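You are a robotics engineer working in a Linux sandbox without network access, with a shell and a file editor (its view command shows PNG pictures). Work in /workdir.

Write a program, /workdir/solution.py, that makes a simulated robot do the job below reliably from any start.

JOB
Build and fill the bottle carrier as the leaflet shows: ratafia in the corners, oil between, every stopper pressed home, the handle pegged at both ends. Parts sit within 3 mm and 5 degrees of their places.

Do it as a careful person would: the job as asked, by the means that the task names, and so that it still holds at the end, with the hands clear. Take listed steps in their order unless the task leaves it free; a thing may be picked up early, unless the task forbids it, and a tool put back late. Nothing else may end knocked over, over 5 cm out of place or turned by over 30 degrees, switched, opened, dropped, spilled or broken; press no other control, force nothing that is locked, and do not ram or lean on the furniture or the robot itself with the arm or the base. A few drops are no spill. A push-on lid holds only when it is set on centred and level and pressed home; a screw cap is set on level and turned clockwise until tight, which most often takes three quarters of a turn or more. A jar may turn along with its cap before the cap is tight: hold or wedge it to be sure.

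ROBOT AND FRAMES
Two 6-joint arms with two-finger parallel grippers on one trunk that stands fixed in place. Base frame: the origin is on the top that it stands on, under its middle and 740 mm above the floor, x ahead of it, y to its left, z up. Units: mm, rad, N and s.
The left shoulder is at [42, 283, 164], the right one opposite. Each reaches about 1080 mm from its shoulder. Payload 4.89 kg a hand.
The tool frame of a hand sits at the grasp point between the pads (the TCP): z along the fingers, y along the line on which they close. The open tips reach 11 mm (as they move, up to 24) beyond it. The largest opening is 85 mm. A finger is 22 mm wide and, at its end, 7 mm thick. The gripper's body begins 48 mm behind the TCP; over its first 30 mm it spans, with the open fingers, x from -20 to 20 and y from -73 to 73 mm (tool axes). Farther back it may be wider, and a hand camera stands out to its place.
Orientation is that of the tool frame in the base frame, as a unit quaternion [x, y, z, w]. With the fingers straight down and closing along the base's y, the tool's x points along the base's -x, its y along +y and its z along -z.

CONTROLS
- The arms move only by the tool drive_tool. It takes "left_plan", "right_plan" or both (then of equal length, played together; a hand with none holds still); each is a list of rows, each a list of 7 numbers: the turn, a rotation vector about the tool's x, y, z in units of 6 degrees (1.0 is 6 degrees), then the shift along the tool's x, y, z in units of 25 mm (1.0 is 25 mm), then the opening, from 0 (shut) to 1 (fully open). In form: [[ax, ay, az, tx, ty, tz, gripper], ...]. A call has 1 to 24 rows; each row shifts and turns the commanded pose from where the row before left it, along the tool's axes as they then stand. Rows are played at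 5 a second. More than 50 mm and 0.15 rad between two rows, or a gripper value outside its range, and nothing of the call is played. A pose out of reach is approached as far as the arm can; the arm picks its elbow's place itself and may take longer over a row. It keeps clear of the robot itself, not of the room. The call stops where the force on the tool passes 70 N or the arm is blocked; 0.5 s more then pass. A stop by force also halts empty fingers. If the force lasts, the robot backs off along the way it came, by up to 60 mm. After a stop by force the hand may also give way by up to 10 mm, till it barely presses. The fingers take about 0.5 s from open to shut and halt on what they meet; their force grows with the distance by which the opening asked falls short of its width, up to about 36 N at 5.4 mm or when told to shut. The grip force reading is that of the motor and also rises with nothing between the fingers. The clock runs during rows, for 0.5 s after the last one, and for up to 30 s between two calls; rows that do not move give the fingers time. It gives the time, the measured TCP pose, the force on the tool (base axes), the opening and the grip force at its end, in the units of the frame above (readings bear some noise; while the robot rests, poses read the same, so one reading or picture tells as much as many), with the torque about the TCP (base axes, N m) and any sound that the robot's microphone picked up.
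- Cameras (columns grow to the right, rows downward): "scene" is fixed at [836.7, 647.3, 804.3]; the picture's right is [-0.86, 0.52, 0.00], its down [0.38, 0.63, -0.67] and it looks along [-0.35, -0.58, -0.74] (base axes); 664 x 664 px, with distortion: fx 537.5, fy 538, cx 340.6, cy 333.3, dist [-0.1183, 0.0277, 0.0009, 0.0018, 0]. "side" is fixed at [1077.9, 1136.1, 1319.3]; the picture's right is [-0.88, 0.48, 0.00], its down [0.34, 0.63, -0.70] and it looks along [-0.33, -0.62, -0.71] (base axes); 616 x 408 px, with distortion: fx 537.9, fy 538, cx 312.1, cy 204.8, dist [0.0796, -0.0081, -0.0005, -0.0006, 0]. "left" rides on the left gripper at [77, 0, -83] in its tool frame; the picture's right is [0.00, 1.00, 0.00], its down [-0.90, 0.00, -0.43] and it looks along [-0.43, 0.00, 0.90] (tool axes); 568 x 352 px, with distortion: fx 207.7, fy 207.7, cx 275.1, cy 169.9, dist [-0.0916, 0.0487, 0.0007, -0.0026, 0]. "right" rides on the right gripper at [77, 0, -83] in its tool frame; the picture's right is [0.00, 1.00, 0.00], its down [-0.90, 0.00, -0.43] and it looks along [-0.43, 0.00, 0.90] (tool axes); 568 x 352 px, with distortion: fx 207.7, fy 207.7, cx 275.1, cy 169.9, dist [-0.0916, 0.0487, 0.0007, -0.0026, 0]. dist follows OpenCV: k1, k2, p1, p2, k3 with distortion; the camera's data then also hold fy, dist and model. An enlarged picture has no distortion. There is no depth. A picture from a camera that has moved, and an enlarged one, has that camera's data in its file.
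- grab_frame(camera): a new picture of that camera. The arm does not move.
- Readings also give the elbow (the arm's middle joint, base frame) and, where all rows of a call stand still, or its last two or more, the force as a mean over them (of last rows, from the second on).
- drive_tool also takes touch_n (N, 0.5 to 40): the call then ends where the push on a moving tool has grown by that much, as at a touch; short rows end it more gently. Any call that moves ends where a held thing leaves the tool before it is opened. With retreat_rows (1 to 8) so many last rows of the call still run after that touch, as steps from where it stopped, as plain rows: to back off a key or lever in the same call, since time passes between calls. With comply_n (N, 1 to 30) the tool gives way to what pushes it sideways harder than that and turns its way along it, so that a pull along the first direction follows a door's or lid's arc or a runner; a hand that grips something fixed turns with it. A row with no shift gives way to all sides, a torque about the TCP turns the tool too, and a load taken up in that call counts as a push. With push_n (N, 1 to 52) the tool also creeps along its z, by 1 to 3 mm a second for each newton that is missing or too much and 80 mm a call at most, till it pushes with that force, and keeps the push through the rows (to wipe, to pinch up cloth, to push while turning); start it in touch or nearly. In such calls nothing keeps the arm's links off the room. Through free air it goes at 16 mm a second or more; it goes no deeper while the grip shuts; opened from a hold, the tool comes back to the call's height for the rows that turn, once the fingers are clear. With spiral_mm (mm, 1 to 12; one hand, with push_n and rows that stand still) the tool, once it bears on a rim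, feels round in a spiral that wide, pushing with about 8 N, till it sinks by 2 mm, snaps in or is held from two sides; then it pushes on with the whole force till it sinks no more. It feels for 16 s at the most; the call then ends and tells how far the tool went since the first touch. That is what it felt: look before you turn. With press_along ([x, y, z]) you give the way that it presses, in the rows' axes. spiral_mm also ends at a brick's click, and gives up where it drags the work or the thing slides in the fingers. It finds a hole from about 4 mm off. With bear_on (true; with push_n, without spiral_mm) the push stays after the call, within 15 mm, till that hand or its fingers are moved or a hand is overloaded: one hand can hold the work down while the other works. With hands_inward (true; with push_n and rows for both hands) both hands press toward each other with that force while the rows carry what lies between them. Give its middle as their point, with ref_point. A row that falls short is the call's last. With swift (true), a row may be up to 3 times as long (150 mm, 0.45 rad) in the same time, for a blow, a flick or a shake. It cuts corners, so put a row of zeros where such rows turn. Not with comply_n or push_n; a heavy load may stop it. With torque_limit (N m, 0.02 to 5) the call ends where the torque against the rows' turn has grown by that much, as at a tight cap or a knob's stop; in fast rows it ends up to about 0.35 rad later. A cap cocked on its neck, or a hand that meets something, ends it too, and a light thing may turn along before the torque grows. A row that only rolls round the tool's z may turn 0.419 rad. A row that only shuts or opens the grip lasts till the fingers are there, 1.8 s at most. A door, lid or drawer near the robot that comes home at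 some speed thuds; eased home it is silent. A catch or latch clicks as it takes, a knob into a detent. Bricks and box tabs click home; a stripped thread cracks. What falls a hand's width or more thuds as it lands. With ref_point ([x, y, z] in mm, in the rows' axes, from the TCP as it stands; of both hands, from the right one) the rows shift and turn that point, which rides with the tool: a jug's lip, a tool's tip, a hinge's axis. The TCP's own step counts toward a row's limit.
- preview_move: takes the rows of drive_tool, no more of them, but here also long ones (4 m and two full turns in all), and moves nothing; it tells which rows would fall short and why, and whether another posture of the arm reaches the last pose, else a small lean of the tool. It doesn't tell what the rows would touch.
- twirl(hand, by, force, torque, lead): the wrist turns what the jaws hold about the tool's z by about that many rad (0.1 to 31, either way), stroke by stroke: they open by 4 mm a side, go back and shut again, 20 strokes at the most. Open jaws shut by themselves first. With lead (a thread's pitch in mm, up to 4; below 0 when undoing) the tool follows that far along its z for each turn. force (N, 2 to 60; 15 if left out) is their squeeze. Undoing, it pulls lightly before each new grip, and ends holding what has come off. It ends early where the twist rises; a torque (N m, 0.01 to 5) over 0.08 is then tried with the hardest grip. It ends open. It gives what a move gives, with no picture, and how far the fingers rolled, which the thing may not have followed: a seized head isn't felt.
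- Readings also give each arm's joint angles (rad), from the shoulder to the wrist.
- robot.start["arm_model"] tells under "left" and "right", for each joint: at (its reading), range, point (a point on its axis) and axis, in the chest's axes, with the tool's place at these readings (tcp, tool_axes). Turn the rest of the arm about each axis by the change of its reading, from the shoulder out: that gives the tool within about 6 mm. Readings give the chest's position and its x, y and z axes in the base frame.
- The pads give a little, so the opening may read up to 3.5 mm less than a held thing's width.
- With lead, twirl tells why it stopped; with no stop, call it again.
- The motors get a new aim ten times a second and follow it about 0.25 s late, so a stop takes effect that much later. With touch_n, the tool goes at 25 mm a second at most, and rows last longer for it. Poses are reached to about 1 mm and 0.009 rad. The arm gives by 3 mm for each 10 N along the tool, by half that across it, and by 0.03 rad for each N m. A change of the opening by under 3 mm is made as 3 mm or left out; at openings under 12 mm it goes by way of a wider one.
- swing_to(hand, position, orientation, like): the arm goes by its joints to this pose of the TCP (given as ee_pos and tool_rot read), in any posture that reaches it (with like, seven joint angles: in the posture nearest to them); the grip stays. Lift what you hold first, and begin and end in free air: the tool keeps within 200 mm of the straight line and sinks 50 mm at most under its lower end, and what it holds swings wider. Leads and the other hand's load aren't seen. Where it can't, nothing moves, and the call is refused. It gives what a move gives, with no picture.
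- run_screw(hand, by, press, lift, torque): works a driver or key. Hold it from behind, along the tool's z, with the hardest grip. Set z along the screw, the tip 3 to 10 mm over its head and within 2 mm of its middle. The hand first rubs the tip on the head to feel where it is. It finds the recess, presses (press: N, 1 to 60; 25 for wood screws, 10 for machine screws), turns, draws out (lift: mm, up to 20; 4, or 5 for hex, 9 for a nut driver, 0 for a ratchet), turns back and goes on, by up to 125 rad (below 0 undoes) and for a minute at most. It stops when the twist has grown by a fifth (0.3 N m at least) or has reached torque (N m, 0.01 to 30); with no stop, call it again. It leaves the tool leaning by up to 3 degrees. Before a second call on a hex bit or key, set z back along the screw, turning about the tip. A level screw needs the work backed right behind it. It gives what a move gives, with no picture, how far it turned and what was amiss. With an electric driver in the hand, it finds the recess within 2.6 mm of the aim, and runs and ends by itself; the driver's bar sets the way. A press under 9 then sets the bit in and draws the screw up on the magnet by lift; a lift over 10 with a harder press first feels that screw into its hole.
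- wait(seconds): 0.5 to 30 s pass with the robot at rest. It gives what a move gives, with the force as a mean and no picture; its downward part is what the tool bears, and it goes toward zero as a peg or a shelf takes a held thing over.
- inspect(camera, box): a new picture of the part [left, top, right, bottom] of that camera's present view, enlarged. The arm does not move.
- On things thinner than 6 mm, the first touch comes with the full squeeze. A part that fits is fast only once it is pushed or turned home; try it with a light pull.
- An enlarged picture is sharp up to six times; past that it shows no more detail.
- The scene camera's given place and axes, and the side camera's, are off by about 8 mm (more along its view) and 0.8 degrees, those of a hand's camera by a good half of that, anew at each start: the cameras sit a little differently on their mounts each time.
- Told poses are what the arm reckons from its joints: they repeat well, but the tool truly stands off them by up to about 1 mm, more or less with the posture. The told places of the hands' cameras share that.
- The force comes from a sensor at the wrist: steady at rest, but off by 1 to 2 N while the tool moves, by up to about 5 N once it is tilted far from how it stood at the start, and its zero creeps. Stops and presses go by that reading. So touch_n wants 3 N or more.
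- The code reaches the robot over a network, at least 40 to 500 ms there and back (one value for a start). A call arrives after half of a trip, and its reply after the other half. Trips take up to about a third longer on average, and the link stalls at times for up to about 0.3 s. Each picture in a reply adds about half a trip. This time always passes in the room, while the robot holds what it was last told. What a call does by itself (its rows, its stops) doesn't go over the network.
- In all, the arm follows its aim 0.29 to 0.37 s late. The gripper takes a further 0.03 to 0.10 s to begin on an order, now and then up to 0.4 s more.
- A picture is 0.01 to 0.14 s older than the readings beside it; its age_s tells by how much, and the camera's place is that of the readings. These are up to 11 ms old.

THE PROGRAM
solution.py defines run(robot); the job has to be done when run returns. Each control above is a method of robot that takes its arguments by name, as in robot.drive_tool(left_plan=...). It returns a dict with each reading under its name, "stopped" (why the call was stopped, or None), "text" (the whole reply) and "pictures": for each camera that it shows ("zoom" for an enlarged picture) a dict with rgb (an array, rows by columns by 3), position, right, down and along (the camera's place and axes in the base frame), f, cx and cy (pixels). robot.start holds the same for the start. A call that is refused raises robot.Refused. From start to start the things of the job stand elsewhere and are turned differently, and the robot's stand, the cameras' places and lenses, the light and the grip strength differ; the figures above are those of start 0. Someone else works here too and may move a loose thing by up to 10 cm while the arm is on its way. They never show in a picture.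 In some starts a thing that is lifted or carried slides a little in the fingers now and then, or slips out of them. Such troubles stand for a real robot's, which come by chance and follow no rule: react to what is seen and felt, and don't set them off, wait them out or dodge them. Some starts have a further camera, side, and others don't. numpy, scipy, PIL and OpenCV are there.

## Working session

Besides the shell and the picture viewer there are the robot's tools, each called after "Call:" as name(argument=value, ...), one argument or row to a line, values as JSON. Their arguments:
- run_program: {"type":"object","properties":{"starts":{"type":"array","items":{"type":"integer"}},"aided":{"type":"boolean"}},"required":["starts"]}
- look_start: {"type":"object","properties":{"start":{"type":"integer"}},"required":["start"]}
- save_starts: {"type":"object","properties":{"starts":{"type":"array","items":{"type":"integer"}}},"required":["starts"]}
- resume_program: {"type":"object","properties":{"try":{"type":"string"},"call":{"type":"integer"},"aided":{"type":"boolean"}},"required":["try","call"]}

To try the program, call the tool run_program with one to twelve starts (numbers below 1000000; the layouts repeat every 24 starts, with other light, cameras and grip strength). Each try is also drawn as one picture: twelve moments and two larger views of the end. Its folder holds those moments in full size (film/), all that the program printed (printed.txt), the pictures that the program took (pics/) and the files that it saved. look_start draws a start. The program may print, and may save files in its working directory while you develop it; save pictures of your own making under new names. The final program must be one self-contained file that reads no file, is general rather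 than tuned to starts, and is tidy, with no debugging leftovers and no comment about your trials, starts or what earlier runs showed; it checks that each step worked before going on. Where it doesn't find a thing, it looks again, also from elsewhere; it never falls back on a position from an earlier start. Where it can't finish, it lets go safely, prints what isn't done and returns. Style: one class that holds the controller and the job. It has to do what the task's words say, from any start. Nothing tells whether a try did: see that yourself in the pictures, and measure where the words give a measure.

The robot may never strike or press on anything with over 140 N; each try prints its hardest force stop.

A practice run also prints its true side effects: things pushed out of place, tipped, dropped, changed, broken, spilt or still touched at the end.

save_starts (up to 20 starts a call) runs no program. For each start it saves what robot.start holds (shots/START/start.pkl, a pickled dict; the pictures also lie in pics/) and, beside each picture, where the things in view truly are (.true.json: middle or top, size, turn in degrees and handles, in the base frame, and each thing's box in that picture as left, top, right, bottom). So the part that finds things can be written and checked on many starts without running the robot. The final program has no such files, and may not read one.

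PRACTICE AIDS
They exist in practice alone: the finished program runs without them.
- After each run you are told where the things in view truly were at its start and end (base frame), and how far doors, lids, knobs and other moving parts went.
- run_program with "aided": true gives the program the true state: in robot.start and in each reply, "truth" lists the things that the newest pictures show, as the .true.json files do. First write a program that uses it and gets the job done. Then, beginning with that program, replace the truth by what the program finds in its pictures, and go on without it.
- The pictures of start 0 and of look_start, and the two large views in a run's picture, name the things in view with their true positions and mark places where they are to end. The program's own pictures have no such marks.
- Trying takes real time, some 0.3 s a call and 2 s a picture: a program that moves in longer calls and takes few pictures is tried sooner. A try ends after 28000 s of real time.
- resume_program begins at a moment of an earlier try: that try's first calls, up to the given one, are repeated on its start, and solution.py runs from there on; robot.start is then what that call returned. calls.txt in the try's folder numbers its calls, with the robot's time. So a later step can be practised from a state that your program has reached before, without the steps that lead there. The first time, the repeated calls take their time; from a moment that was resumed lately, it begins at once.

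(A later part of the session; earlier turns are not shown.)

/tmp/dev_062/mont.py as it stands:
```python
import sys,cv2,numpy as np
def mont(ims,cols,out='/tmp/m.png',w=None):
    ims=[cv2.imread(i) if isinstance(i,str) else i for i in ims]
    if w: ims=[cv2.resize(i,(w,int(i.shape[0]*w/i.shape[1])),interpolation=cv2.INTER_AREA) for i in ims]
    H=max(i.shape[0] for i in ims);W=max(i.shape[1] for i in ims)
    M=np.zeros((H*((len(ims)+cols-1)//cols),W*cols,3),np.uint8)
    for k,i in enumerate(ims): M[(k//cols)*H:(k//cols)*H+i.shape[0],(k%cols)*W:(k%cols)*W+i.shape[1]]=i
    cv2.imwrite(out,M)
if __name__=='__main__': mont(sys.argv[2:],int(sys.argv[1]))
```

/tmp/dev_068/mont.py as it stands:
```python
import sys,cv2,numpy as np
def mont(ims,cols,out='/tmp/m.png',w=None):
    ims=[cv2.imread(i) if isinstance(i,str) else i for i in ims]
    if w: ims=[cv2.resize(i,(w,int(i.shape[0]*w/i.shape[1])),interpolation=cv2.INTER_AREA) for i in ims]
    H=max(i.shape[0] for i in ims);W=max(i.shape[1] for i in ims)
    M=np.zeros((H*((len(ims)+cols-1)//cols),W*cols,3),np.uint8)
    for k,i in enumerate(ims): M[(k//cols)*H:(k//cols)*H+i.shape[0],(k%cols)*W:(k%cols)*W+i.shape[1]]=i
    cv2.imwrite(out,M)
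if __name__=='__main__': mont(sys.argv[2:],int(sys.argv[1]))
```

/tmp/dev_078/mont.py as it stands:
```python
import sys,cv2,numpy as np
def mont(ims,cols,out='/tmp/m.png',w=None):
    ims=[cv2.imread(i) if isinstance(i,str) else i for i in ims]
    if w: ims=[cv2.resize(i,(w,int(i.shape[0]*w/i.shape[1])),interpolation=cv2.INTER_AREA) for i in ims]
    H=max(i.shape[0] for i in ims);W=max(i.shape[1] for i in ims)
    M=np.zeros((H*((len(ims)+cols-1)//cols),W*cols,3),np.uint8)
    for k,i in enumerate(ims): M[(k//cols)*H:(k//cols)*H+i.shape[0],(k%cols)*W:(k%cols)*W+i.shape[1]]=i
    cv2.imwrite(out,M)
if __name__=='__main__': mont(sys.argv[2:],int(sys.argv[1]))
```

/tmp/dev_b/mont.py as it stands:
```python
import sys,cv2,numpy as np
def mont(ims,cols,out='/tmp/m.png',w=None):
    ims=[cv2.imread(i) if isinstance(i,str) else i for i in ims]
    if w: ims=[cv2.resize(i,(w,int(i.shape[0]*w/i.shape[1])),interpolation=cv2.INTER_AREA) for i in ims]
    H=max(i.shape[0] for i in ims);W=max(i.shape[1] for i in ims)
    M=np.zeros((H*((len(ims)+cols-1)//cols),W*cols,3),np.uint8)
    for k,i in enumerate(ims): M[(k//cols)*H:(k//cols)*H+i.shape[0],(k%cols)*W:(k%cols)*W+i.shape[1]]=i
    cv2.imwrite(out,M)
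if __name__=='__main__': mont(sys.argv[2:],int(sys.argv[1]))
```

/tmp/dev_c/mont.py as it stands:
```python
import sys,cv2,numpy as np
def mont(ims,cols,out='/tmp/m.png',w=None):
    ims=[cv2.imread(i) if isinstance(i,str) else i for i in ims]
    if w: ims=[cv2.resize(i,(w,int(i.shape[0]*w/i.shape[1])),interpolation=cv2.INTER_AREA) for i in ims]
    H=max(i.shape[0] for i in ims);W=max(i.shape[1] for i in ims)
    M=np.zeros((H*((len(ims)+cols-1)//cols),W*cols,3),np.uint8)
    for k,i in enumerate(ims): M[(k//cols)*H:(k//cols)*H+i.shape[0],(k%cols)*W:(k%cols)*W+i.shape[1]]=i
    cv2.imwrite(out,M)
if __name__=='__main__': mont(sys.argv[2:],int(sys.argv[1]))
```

View /workdir/runs/087_start259/film/11_587s.png

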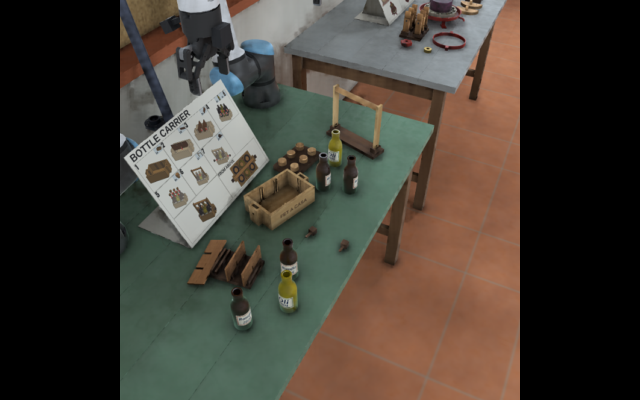

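Call:
run_program(
  starts=[278,279,280,281,282,283],
)

```text
start 278: the program ran to its end; ended at 1113 s after 508 calls; force stops 0; side effects: none; picture: runs/088_start278/film.png
truly, at the start (base frame, mm): wooden bottle carrier middle [465.0, -20.0, 29.0], turned 86.0 degrees; long divider middle [339.0, -273.0, 37.0], turned 94.0 degrees; short divider middle [429.0, -267.0, 37.0], turned 94.0 degrees; short divider middle [384.0, -270.0, 37.0], turned 94.0 degrees; small ratafia bottle middle [598.0, -176.0, 63.0], turned 72.0 degrees; small oil bottle middle [612.0, -258.0, 63.0], turned 67.0 degrees; small ratafia bottle middle [505.0, -341.0, 63.0], turned -2.0 degrees; small ratafia bottle middle [650.0, 49.0, 63.0], turned -145.0 degrees; small oil bottle middle [492.0, 260.0, 63.0], turned 78.0 degrees; small ratafia bottle middle [610.0, 231.0, 63.0], turned 104.0 degrees; carrier handle middle [557.0, 379.0, 100.0], turned 177.0 degrees; handle peg middle [569.0, -49.0, 9.0], turned 103.0 degrees; handle peg middle [566.0, 71.0, 9.0], turned 98.0 degrees; cork stopper middle [396.0, 182.0, 21.0], turned 86.0 degrees; cork stopper middle [400.0, 230.0, 21.0], turned 86.0 degrees; cork stopper middle [403.0, 278.0, 21.0], turned 86.0 degrees
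truly, at the end (base frame, mm): wooden bottle carrier middle [465.0, -19.0, 29.0], turned 86.0 degrees; long divider middle [465.0, -19.0, 31.0], turned -94.0 degrees; short divider middle [467.0, 7.0, 31.0], turned 176.0 degrees; short divider middle [463.0, -46.0, 31.0], turned 176.0 degrees; small ratafia bottle middle [434.0, -71.0, 69.0], turned 128.0 degrees; small oil bottle middle [438.0, -17.0, 69.0], turned 94.0 degrees; small ratafia bottle middle [494.0, 33.0, 69.0], turned -4.0 degrees; small ratafia bottle middle [488.0, -74.0, 69.0], turned -118.0 degrees; small oil bottle middle [491.0, -20.0, 69.0], turned 44.0 degrees; small ratafia bottle middle [444.0, 36.0, 69.0], turned 41.0 degrees; carrier handle middle [465.0, -19.0, 100.0], turned 86.0 degrees; handle peg middle [458.0, -118.0, 35.0], turned -95.0 degrees; handle peg middle [472.0, 80.0, 35.0], turned 86.0 degrees; cork stopper middle [494.0, 33.0, 132.0], turned 51.0 degrees; cork stopper middle [444.0, 36.0, 132.0], turned -8.0 degrees; cork stopper middle [491.0, -20.0, 132.0], turned 142.0 degrees
The carrier is built and filled.

start 279: the program ran to its end; ended at 1346 s after 575 calls; force stops 0; side effects: none; picture: runs/088_start279/film.png
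truly, at the start (base frame, mm): wooden bottle carrier middle [190.0, 0.0, 29.0], turned -90.0 degrees; long divider middle [331.0, 218.0, 37.0], turned -72.0 degrees; short divider middle [245.0, 191.0, 37.0], turned -72.0 degrees; short divider middle [288.0, 205.0, 37.0], turned -72.0 degrees; small ratafia bottle middle [62.0, 181.0, 63.0], turned -112.0 degrees; small oil bottle middle [141.0, 147.0, 63.0], turned -22.0 degrees; small ratafia bottle middle [167.0, 336.0, 63.0], turned -52.0 degrees; small ratafia bottle middle [168.0, -140.0, 63.0], turned -97.0 degrees; small oil bottle middle [142.0, -238.0, 63.0], turned -36.0 degrees; small ratafia bottle middle [21.0, -182.0, 63.0], turned -86.0 degrees; carrier handle middle [277.0, -398.0, 100.0], turned -16.0 degrees; handle peg middle [71.0, 58.0, 9.0], turned -55.0 degrees; handle peg middle [91.0, -111.0, 9.0], turned -119.0 degrees; cork stopper middle [315.0, -149.0, 21.0], turned -112.0 degrees; cork stopper middle [297.0, -194.0, 21.0], turned -112.0 degrees; cork stopper middle [279.0, -238.0, 21.0], turned -112.0 degrees
truly, at the end (base frame, mm): wooden bottle carrier middle [210.0, 1.0, 29.0], turned -90.0 degrees; long divider middle [210.0, 0.0, 31.0], turned -90.0 degrees; short divider middle [210.0, -26.0, 31.0], turned 0.0 degrees; short divider middle [209.0, 27.0, 31.0], turned 0.0 degrees; small ratafia bottle middle [236.0, 55.0, 69.0], turned -142.0 degrees; small oil bottle middle [184.0, 1.0, 69.0], turned -22.0 degrees; small ratafia bottle middle [237.0, -53.0, 69.0], turned 7.0 degrees; small ratafia bottle middle [182.0, 55.0, 69.0], turned -67.0 degrees; small oil bottle middle [236.0, 0.0, 69.0], turned 174.0 degrees; small ratafia bottle middle [183.0, -51.0, 69.0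], turned -85.0 degrees; carrier handle middle [210.0, 1.0, 100.0], turned -90.0 degrees; handle peg middle [210.0, -99.0, 35.0], turned -89.0 degrees; handle peg middle [209.0, 100.0, 35.0], turned 90.0 degrees; cork stopper middle [237.0, -53.0, 132.0], turned 158.0 degrees; cork stopper middle [236.0, 55.0, 132.0], turned -22.0 degrees; cork stopper middle [236.0, 0.0, 132.0], turned -142.0 degrees
The carrier is built and filled.

start 280: the program ran to its end; ended at 1265 s after 544 calls; force stops 0; side effects: none; picture: runs/088_start280/film.png
truly, at the start (base frame, mm): wooden bottle carrier middle [444.0, 62.0, 29.0], turned 93.0 degrees; long divider middle [393.0, -205.0, 37.0], turned 69.0 degrees; short divider middle [477.0, -238.0, 37.0], turned 69.0 degrees; short divider middle [435.0, -222.0, 37.0], turned 69.0 degrees; small ratafia bottle middle [524.0, -92.0, 63.0], turned 80.0 degrees; small oil bottle middle [653.0, -78.0, 63.0], turned 98.0 degrees; small ratafia bottle middle [611.0, -209.0, 63.0], turned 80.0 degrees; small ratafia bottle middle [485.0, 225.0, 63.0], turned 102.0 degrees; small oil bottle middle [551.0, 333.0, 63.0], turned 72.0 degrees; small ratafia bottle middle [642.0, 267.0, 63.0], turned 118.0 degrees; carrier handle middle [482.0, 470.0, 100.0], turned -168.0 degrees; handle peg middle [579.0, -8.0, 9.0], turned -163.0 degrees; handle peg middle [602.0, 46.0, 9.0], turned 133.0 degrees; cork stopper middle [352.0, 222.0, 21.0], turned 88.0 degrees; cork stopper middle [354.0, 270.0, 21.0], turned 88.0 degrees; cork stopper middle [356.0, 318.0, 21.0], turned 88.0 degrees
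truly, at the end (base frame, mm): wooden bottle carrier middle [444.0, 63.0, 29.0], turned 93.0 degrees; long divider middle [444.0, 63.0, 31.0], turned 92.0 degrees; short divider middle [443.0, 90.0, 31.0], turned 2.0 degrees; short divider middle [445.0, 36.0, 31.0], turned 3.0 degrees; small ratafia bottle middle [419.0, 9.0, 69.0], turned 113.0 degrees; small oil bottle middle [470.0, 65.0, 69.0], turned 100.0 degrees; small ratafia bottle middle [472.0, 10.0, 69.0], turned 112.0 degrees; small ratafia bottle middle [467.0, 117.0, 69.0], turned 106.0 degrees; small oil bottle middle [418.0, 62.0, 69.0], turned 45.0 degrees; small ratafia bottle middle [416.0, 116.0, 69.0], turned 60.0 degrees; carrier handle middle [444.0, 63.0, 100.0], turned 93.0 degrees; handle peg middle [449.0, -37.0, 35.0], turned -88.0 degrees; handle peg middle [439.0, 162.0, 35.0], turned 92.0 degrees; cork stopper middle [419.0, 9.0, 132.0], turned 60.0 degrees; cork stopper middle [418.0, 62.0, 132.0], turned 0.0 degrees; cork stopper middle [470.0, 65.0, 132.0], turned 30.0 degrees
The carrier is built and filled.

start 281: the program ran to its end; ended at 1196 s after 533 calls; force stops 0; side effects: none; picture: runs/088_start281/film.png
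truly, at the start (base frame, mm): wooden bottle carrier middle [381.0, -17.0, 29.0], turned 102.0 degrees; long divider middle [329.0, -278.0, 37.0], turned 106.0 degrees; short divider middle [415.0, -253.0, 37.0], turned 106.0 degrees; short divider middle [372.0, -266.0, 37.0], turned 106.0 degrees; small ratafia bottle middle [558.0, -157.0, 63.0], turned 88.0 degrees; small oil bottle middle [596.0, -241.0, 63.0], turned 53.0 degrees; small ratafia bottle middle [491.0, -301.0, 63.0], turned 81.0 degrees; small ratafia bottle middle [431.0, 153.0, 63.0], turned 117.0 degrees; small oil bottle middle [471.0, 276.0, 63.0], turned 119.0 degrees; small ratafia bottle middle [595.0, 179.0, 63.0], turned 93.0 degrees; carrier handle middle [370.0, 392.0, 100.0], turned -170.0 degrees; handle peg middle [516.0, -37.0, 9.0], turned -107.0 degrees; handle peg middle [549.0, 113.0, 9.0], turned -174.0 degrees; cork stopper middle [310.0, 190.0, 21.0], turned 61.0 degrees; cork stopper middle [333.0, 232.0, 21.0], turned 61.0 degrees; cork stopper middle [356.0, 274.0, 21.0], turned 61.0 degrees
truly, at the end (base frame, mm): wooden bottle carrier middle [361.0, 24.0, 29.0], turned 103.0 degrees; long divider middle [361.0, 25.0, 31.0], turned -77.0 degrees; short divider middle [367.0, -2.0, 31.0], turned 13.0 degrees; short divider middle [355.0, 50.0, 31.0], turned 13.0 degrees; small ratafia bottle middle [348.0, -33.0, 69.0], turned 70.0 degrees; small oil bottle middle [387.0, 31.0, 69.0], turned 66.0 degrees; small ratafia bottle middle [398.0, -21.0, 69.0], turned 123.0 degrees; small ratafia bottle middle [375.0, 82.0, 69.0], turned 69.0 degrees; small oil bottle middle [335.0, 19.0, 69.0], turned 71.0 degrees; small ratafia bottle middle [324.0, 70.0, 69.0],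 turned 46.0 degrees; carrier handle middle [361.0, 24.0, 100.0], turned 103.0 degrees; handle peg middle [339.0, 121.0, 35.0], turned 102.0 degrees; handle peg middle [382.0, -73.0, 35.0], turned -78.0 degrees; cork stopper middle [398.0, -21.0, 132.0], turned 73.0 degrees; cork stopper middle [375.0, 82.0, 132.0], turned 15.0 degrees; cork stopper middle [335.0, 19.0, 132.0], turned 15.0 degrees
The carrier is built and filled.

start 282: the program ran to its end; ended at 1265 s after 561 calls; force stops 0; side effects: none; picture: runs/088_start282/film.png
truly, at the start (base frame, mm): wooden bottle carrier middle [447.0, -127.0, 29.0], turned 87.0 degrees; long divider middle [337.0, -389.0, 37.0], turned 83.0 degrees; short divider middle [426.0, -399.0, 37.0], turned 83.0 degrees; short divider middle [382.0, -394.0, 37.0], turned 83.0 degrees; small ratafia bottle middle [651.0, -176.0, 63.0], turned -150.0 degrees; small oil bottle middle [554.0, -305.0, 63.0], turned 100.0 degrees; small ratafia bottle middle [590.0, -463.0, 63.0], turned -88.0 degrees; small ratafia bottle middle [488.0, 20.0, 63.0], turned 75.0 degrees; small oil bottle middle [520.0, 147.0, 63.0], turned 111.0 degrees; small ratafia bottle middle [635.0, -1.0, 63.0], turned 99.0 degrees; carrier handle middle [511.0, 261.0, 100.0], turned 177.0 degrees; handle peg middle [574.0, -243.0, 9.0], turned 4.0 degrees; handle peg middle [568.0, -89.0, 9.0], turned 109.0 degrees; cork stopper middle [404.0, 43.0, 21.0], turned 86.0 degrees; cork stopper middle [407.0, 91.0, 21.0], turned 86.0 degrees; cork stopper middle [411.0, 139.0, 21.0], turned 86.0 degrees
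truly, at the end (base frame, mm): wooden bottle carrier middle [428.0, -108.0, 29.0], turned 78.0 degrees; long divider middle [428.0, -108.0, 31.0], turned -102.0 degrees; short divider middle [422.0, -134.0, 31.0], turned -12.0 degrees; short divider middle [433.0, -82.0, 31.0], turned -12.0 degrees; small ratafia bottle middle [412.0, -49.0, 69.0], turned -102.0 degrees; small oil bottle middle [402.0, -102.0, 69.0], turned 118.0 degrees; small ratafia bottle middle [443.0, -167.0, 69.0], turned 140.0 degrees; small ratafia bottle middle [390.0, -155.0, 69.0], turned 93.0 degrees; small oil bottle middle [454.0, -113.0, 69.0], turned 99.0 degrees; small ratafia bottle middle [465.0, -62.0, 69.0], turned 147.0 degrees; carrier handle middle [428.0, -108.0, 100.0], turned 78.0 degrees; handle peg middle [448.0, -10.0, 35.0], turned 78.0 degrees; handle peg middle [408.0, -205.0, 35.0], turned -102.0 degrees; cork stopper middle [465.0, -62.0, 132.0], turned 74.0 degrees; cork stopper middle [412.0, -49.0, 132.0], turned 134.0 degrees; cork stopper middle [402.0, -102.0, 132.0], turned -16.0 degrees
The carrier is built and filled.

start 283: the program ran to its end; ended at 1450 s after 558 calls; force stops 0; side effects: none; picture: runs/088_start283/film.png
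truly, at the start (base frame, mm): wooden bottle carrier middle [431.0, -102.0, 29.0], turned 64.0 degrees; long divider middle [403.0, -327.0, 37.0], turned 97.0 degrees; short divider middle [493.0, -316.0, 37.0], turned 97.0 degrees; short divider middle [448.0, -321.0, 37.0], turned 97.0 degrees; small ratafia bottle middle [577.0, -272.0, 63.0], turned 30.0 degrees; small oil bottle middle [622.0, -358.0, 63.0], turned -3.0 degrees; small ratafia bottle middle [550.0, -448.0, 63.0], turned 72.0 degrees; small ratafia bottle middle [503.0, 66.0, 63.0], turned 108.0 degrees; small oil bottle middle [485.0, 188.0, 63.0], turned -7.0 degrees; small ratafia bottle middle [581.0, 92.0, 63.0], turned 111.0 degrees; carrier handle middle [496.0, 319.0, 100.0], turned 163.0 degrees; handle peg middle [561.0, -128.0, 9.0], turned 79.0 degrees; handle peg middle [661.0, -132.0, 9.0], turned 87.0 degrees; cork stopper middle [394.0, 84.0, 21.0], turned 83.0 degrees; cork stopper middle [400.0, 132.0, 21.0], turned 83.0 degrees; cork stopper middle [405.0, 179.0, 21.0], turned 83.0 degrees
truly, at the end (base frame, mm): wooden bottle carrier middle [392.0, -61.0, 29.0], turned 104.0 degrees; long divider middle [391.0, -61.0, 31.0], turned -76.0 degrees; short divider middle [398.0, -87.0, 31.0], turned -166.0 degrees; short divider middle [385.0, -35.0, 31.0], turned -166.0 degrees; small ratafia bottle middle [379.0, -120.0, 69.0], turned 106.0 degrees; small oil bottle middle [418.0, -54.0, 69.0], turned -79.0 degrees; small ratafia bottle middle [431.0, -105.0, 69.0], turned -94.0 degrees; small ratafia bottle middle [405.0, -3.0, 69.0], turned 154.0 degrees; small oil bottle middle [367.0, -67.0, 69.0], turned -51.0 degrees; small ratafia bottle middle [354.0, -15.0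, 69.0], turned 96.0 degrees; carrier handle middle [392.0, -61.0, 100.0], turned 104.0 degrees; handle peg middle [417.0, -157.0, 35.0], turned -76.0 degrees; handle peg middle [367.0, 35.0, 35.0], turned 104.0 degrees; cork stopper middle [379.0, -120.0, 132.0], turned 158.0 degrees; cork stopper middle [354.0, -15.0, 132.0], turned 10.0 degrees; cork stopper middle [367.0, -67.0, 132.0], turned 8.0 degrees
The carrier is built and filled.
```

```bash
cd /workdir; cmp solution.py /tmp/final_d.py && cmp solution.py runs/088_start283/solution.py && echo same; grep -c "open(\|pickle\|truth" solution.py; grep -n "[^_]open(\|pickle\|truth" solution.py; python3 - <<'E'
import glob,cv2,sys
sys.path.insert(0,'dev')
from mont import mont
ims=[]
for n in range(272,284):
    f=sorted(glob.glob(f'runs/08[78]_start{n}/film/*.png'))[-1]
    i=cv2.resize(cv2.imread(f)[20:320,160:480],None,fx=1.4,fy=1.4,interpolation=cv2.INTER_CUBIC)
    cv2.putText(i,str(n),(6,24),0,.8,(0,255,255),2); ims.append(i)
mont(ims,4,'/tmp/ends2.png')
E
```

```text
same
2
```

View /tmp/ends2.png

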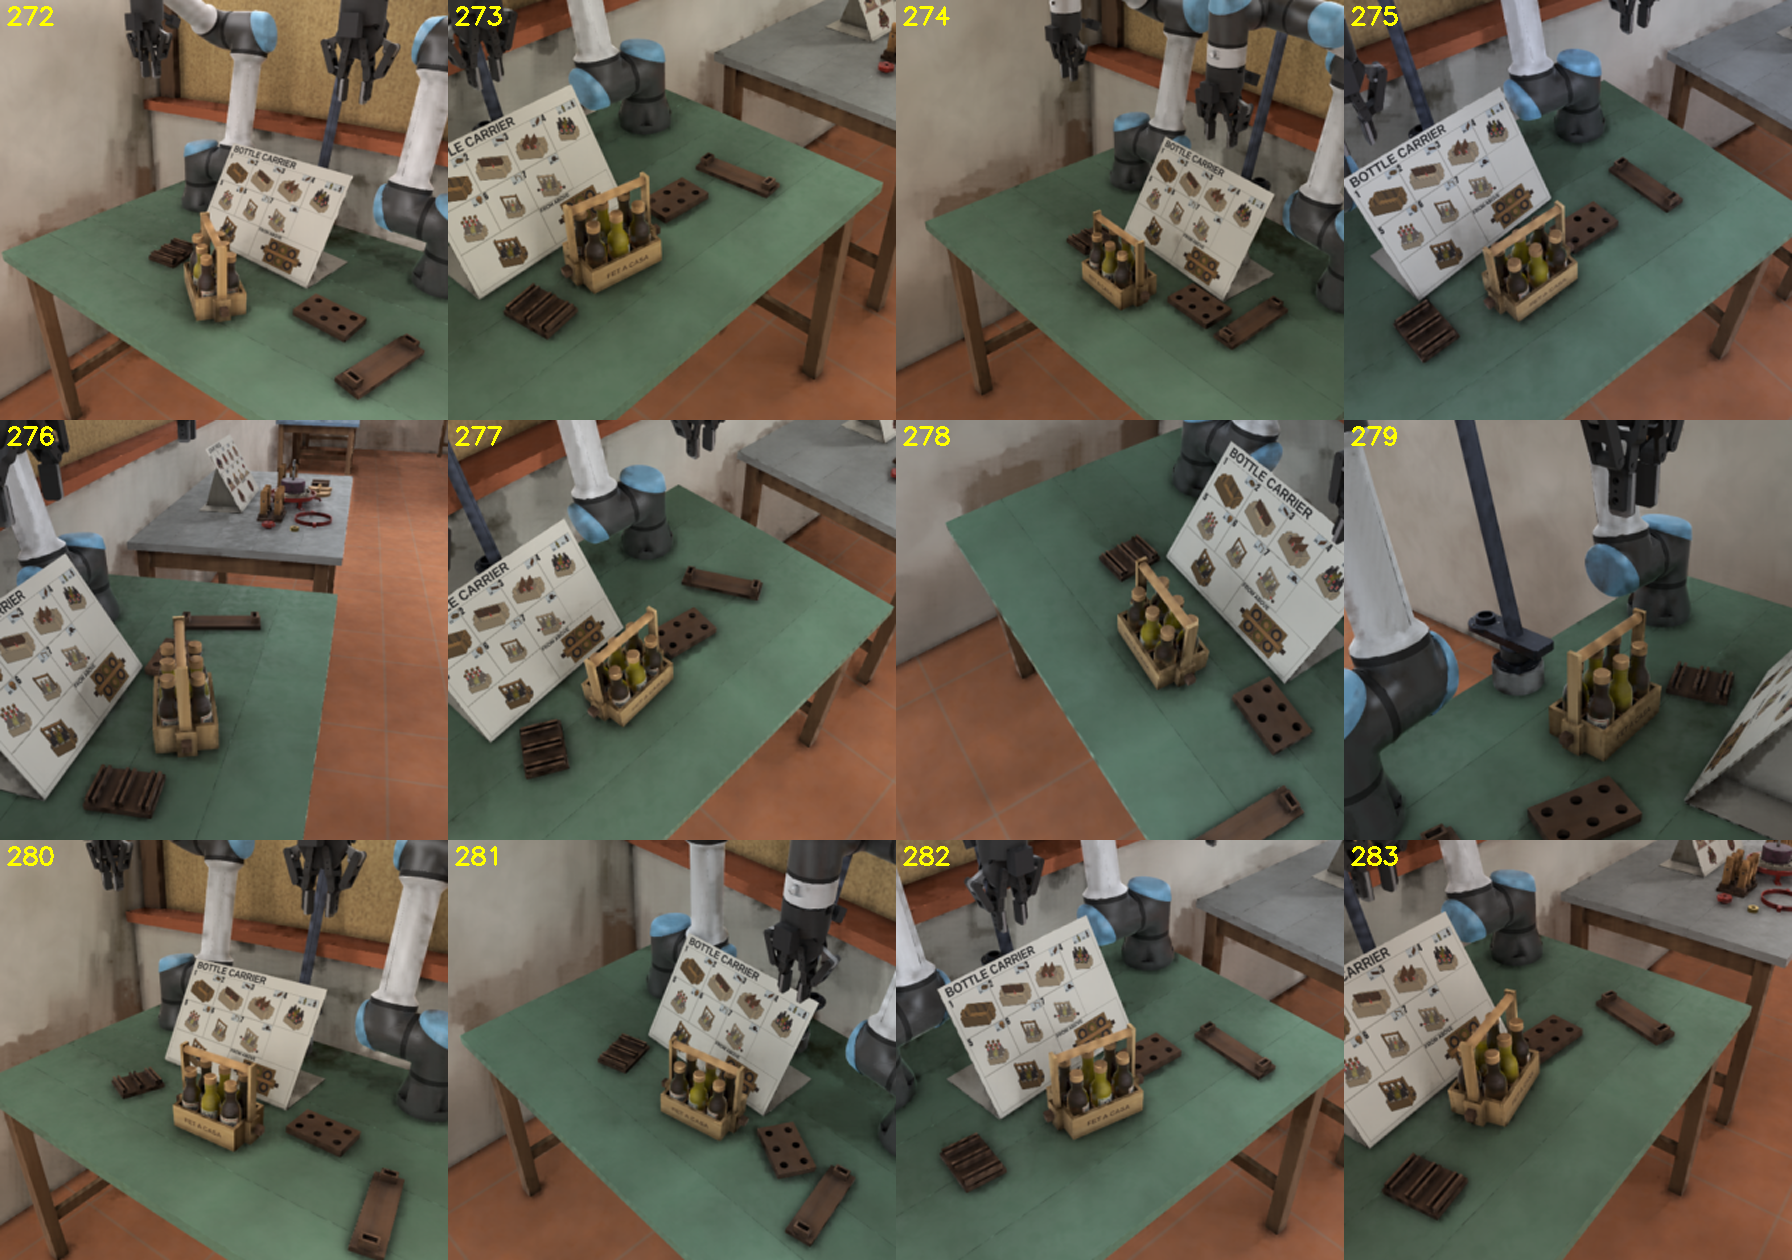

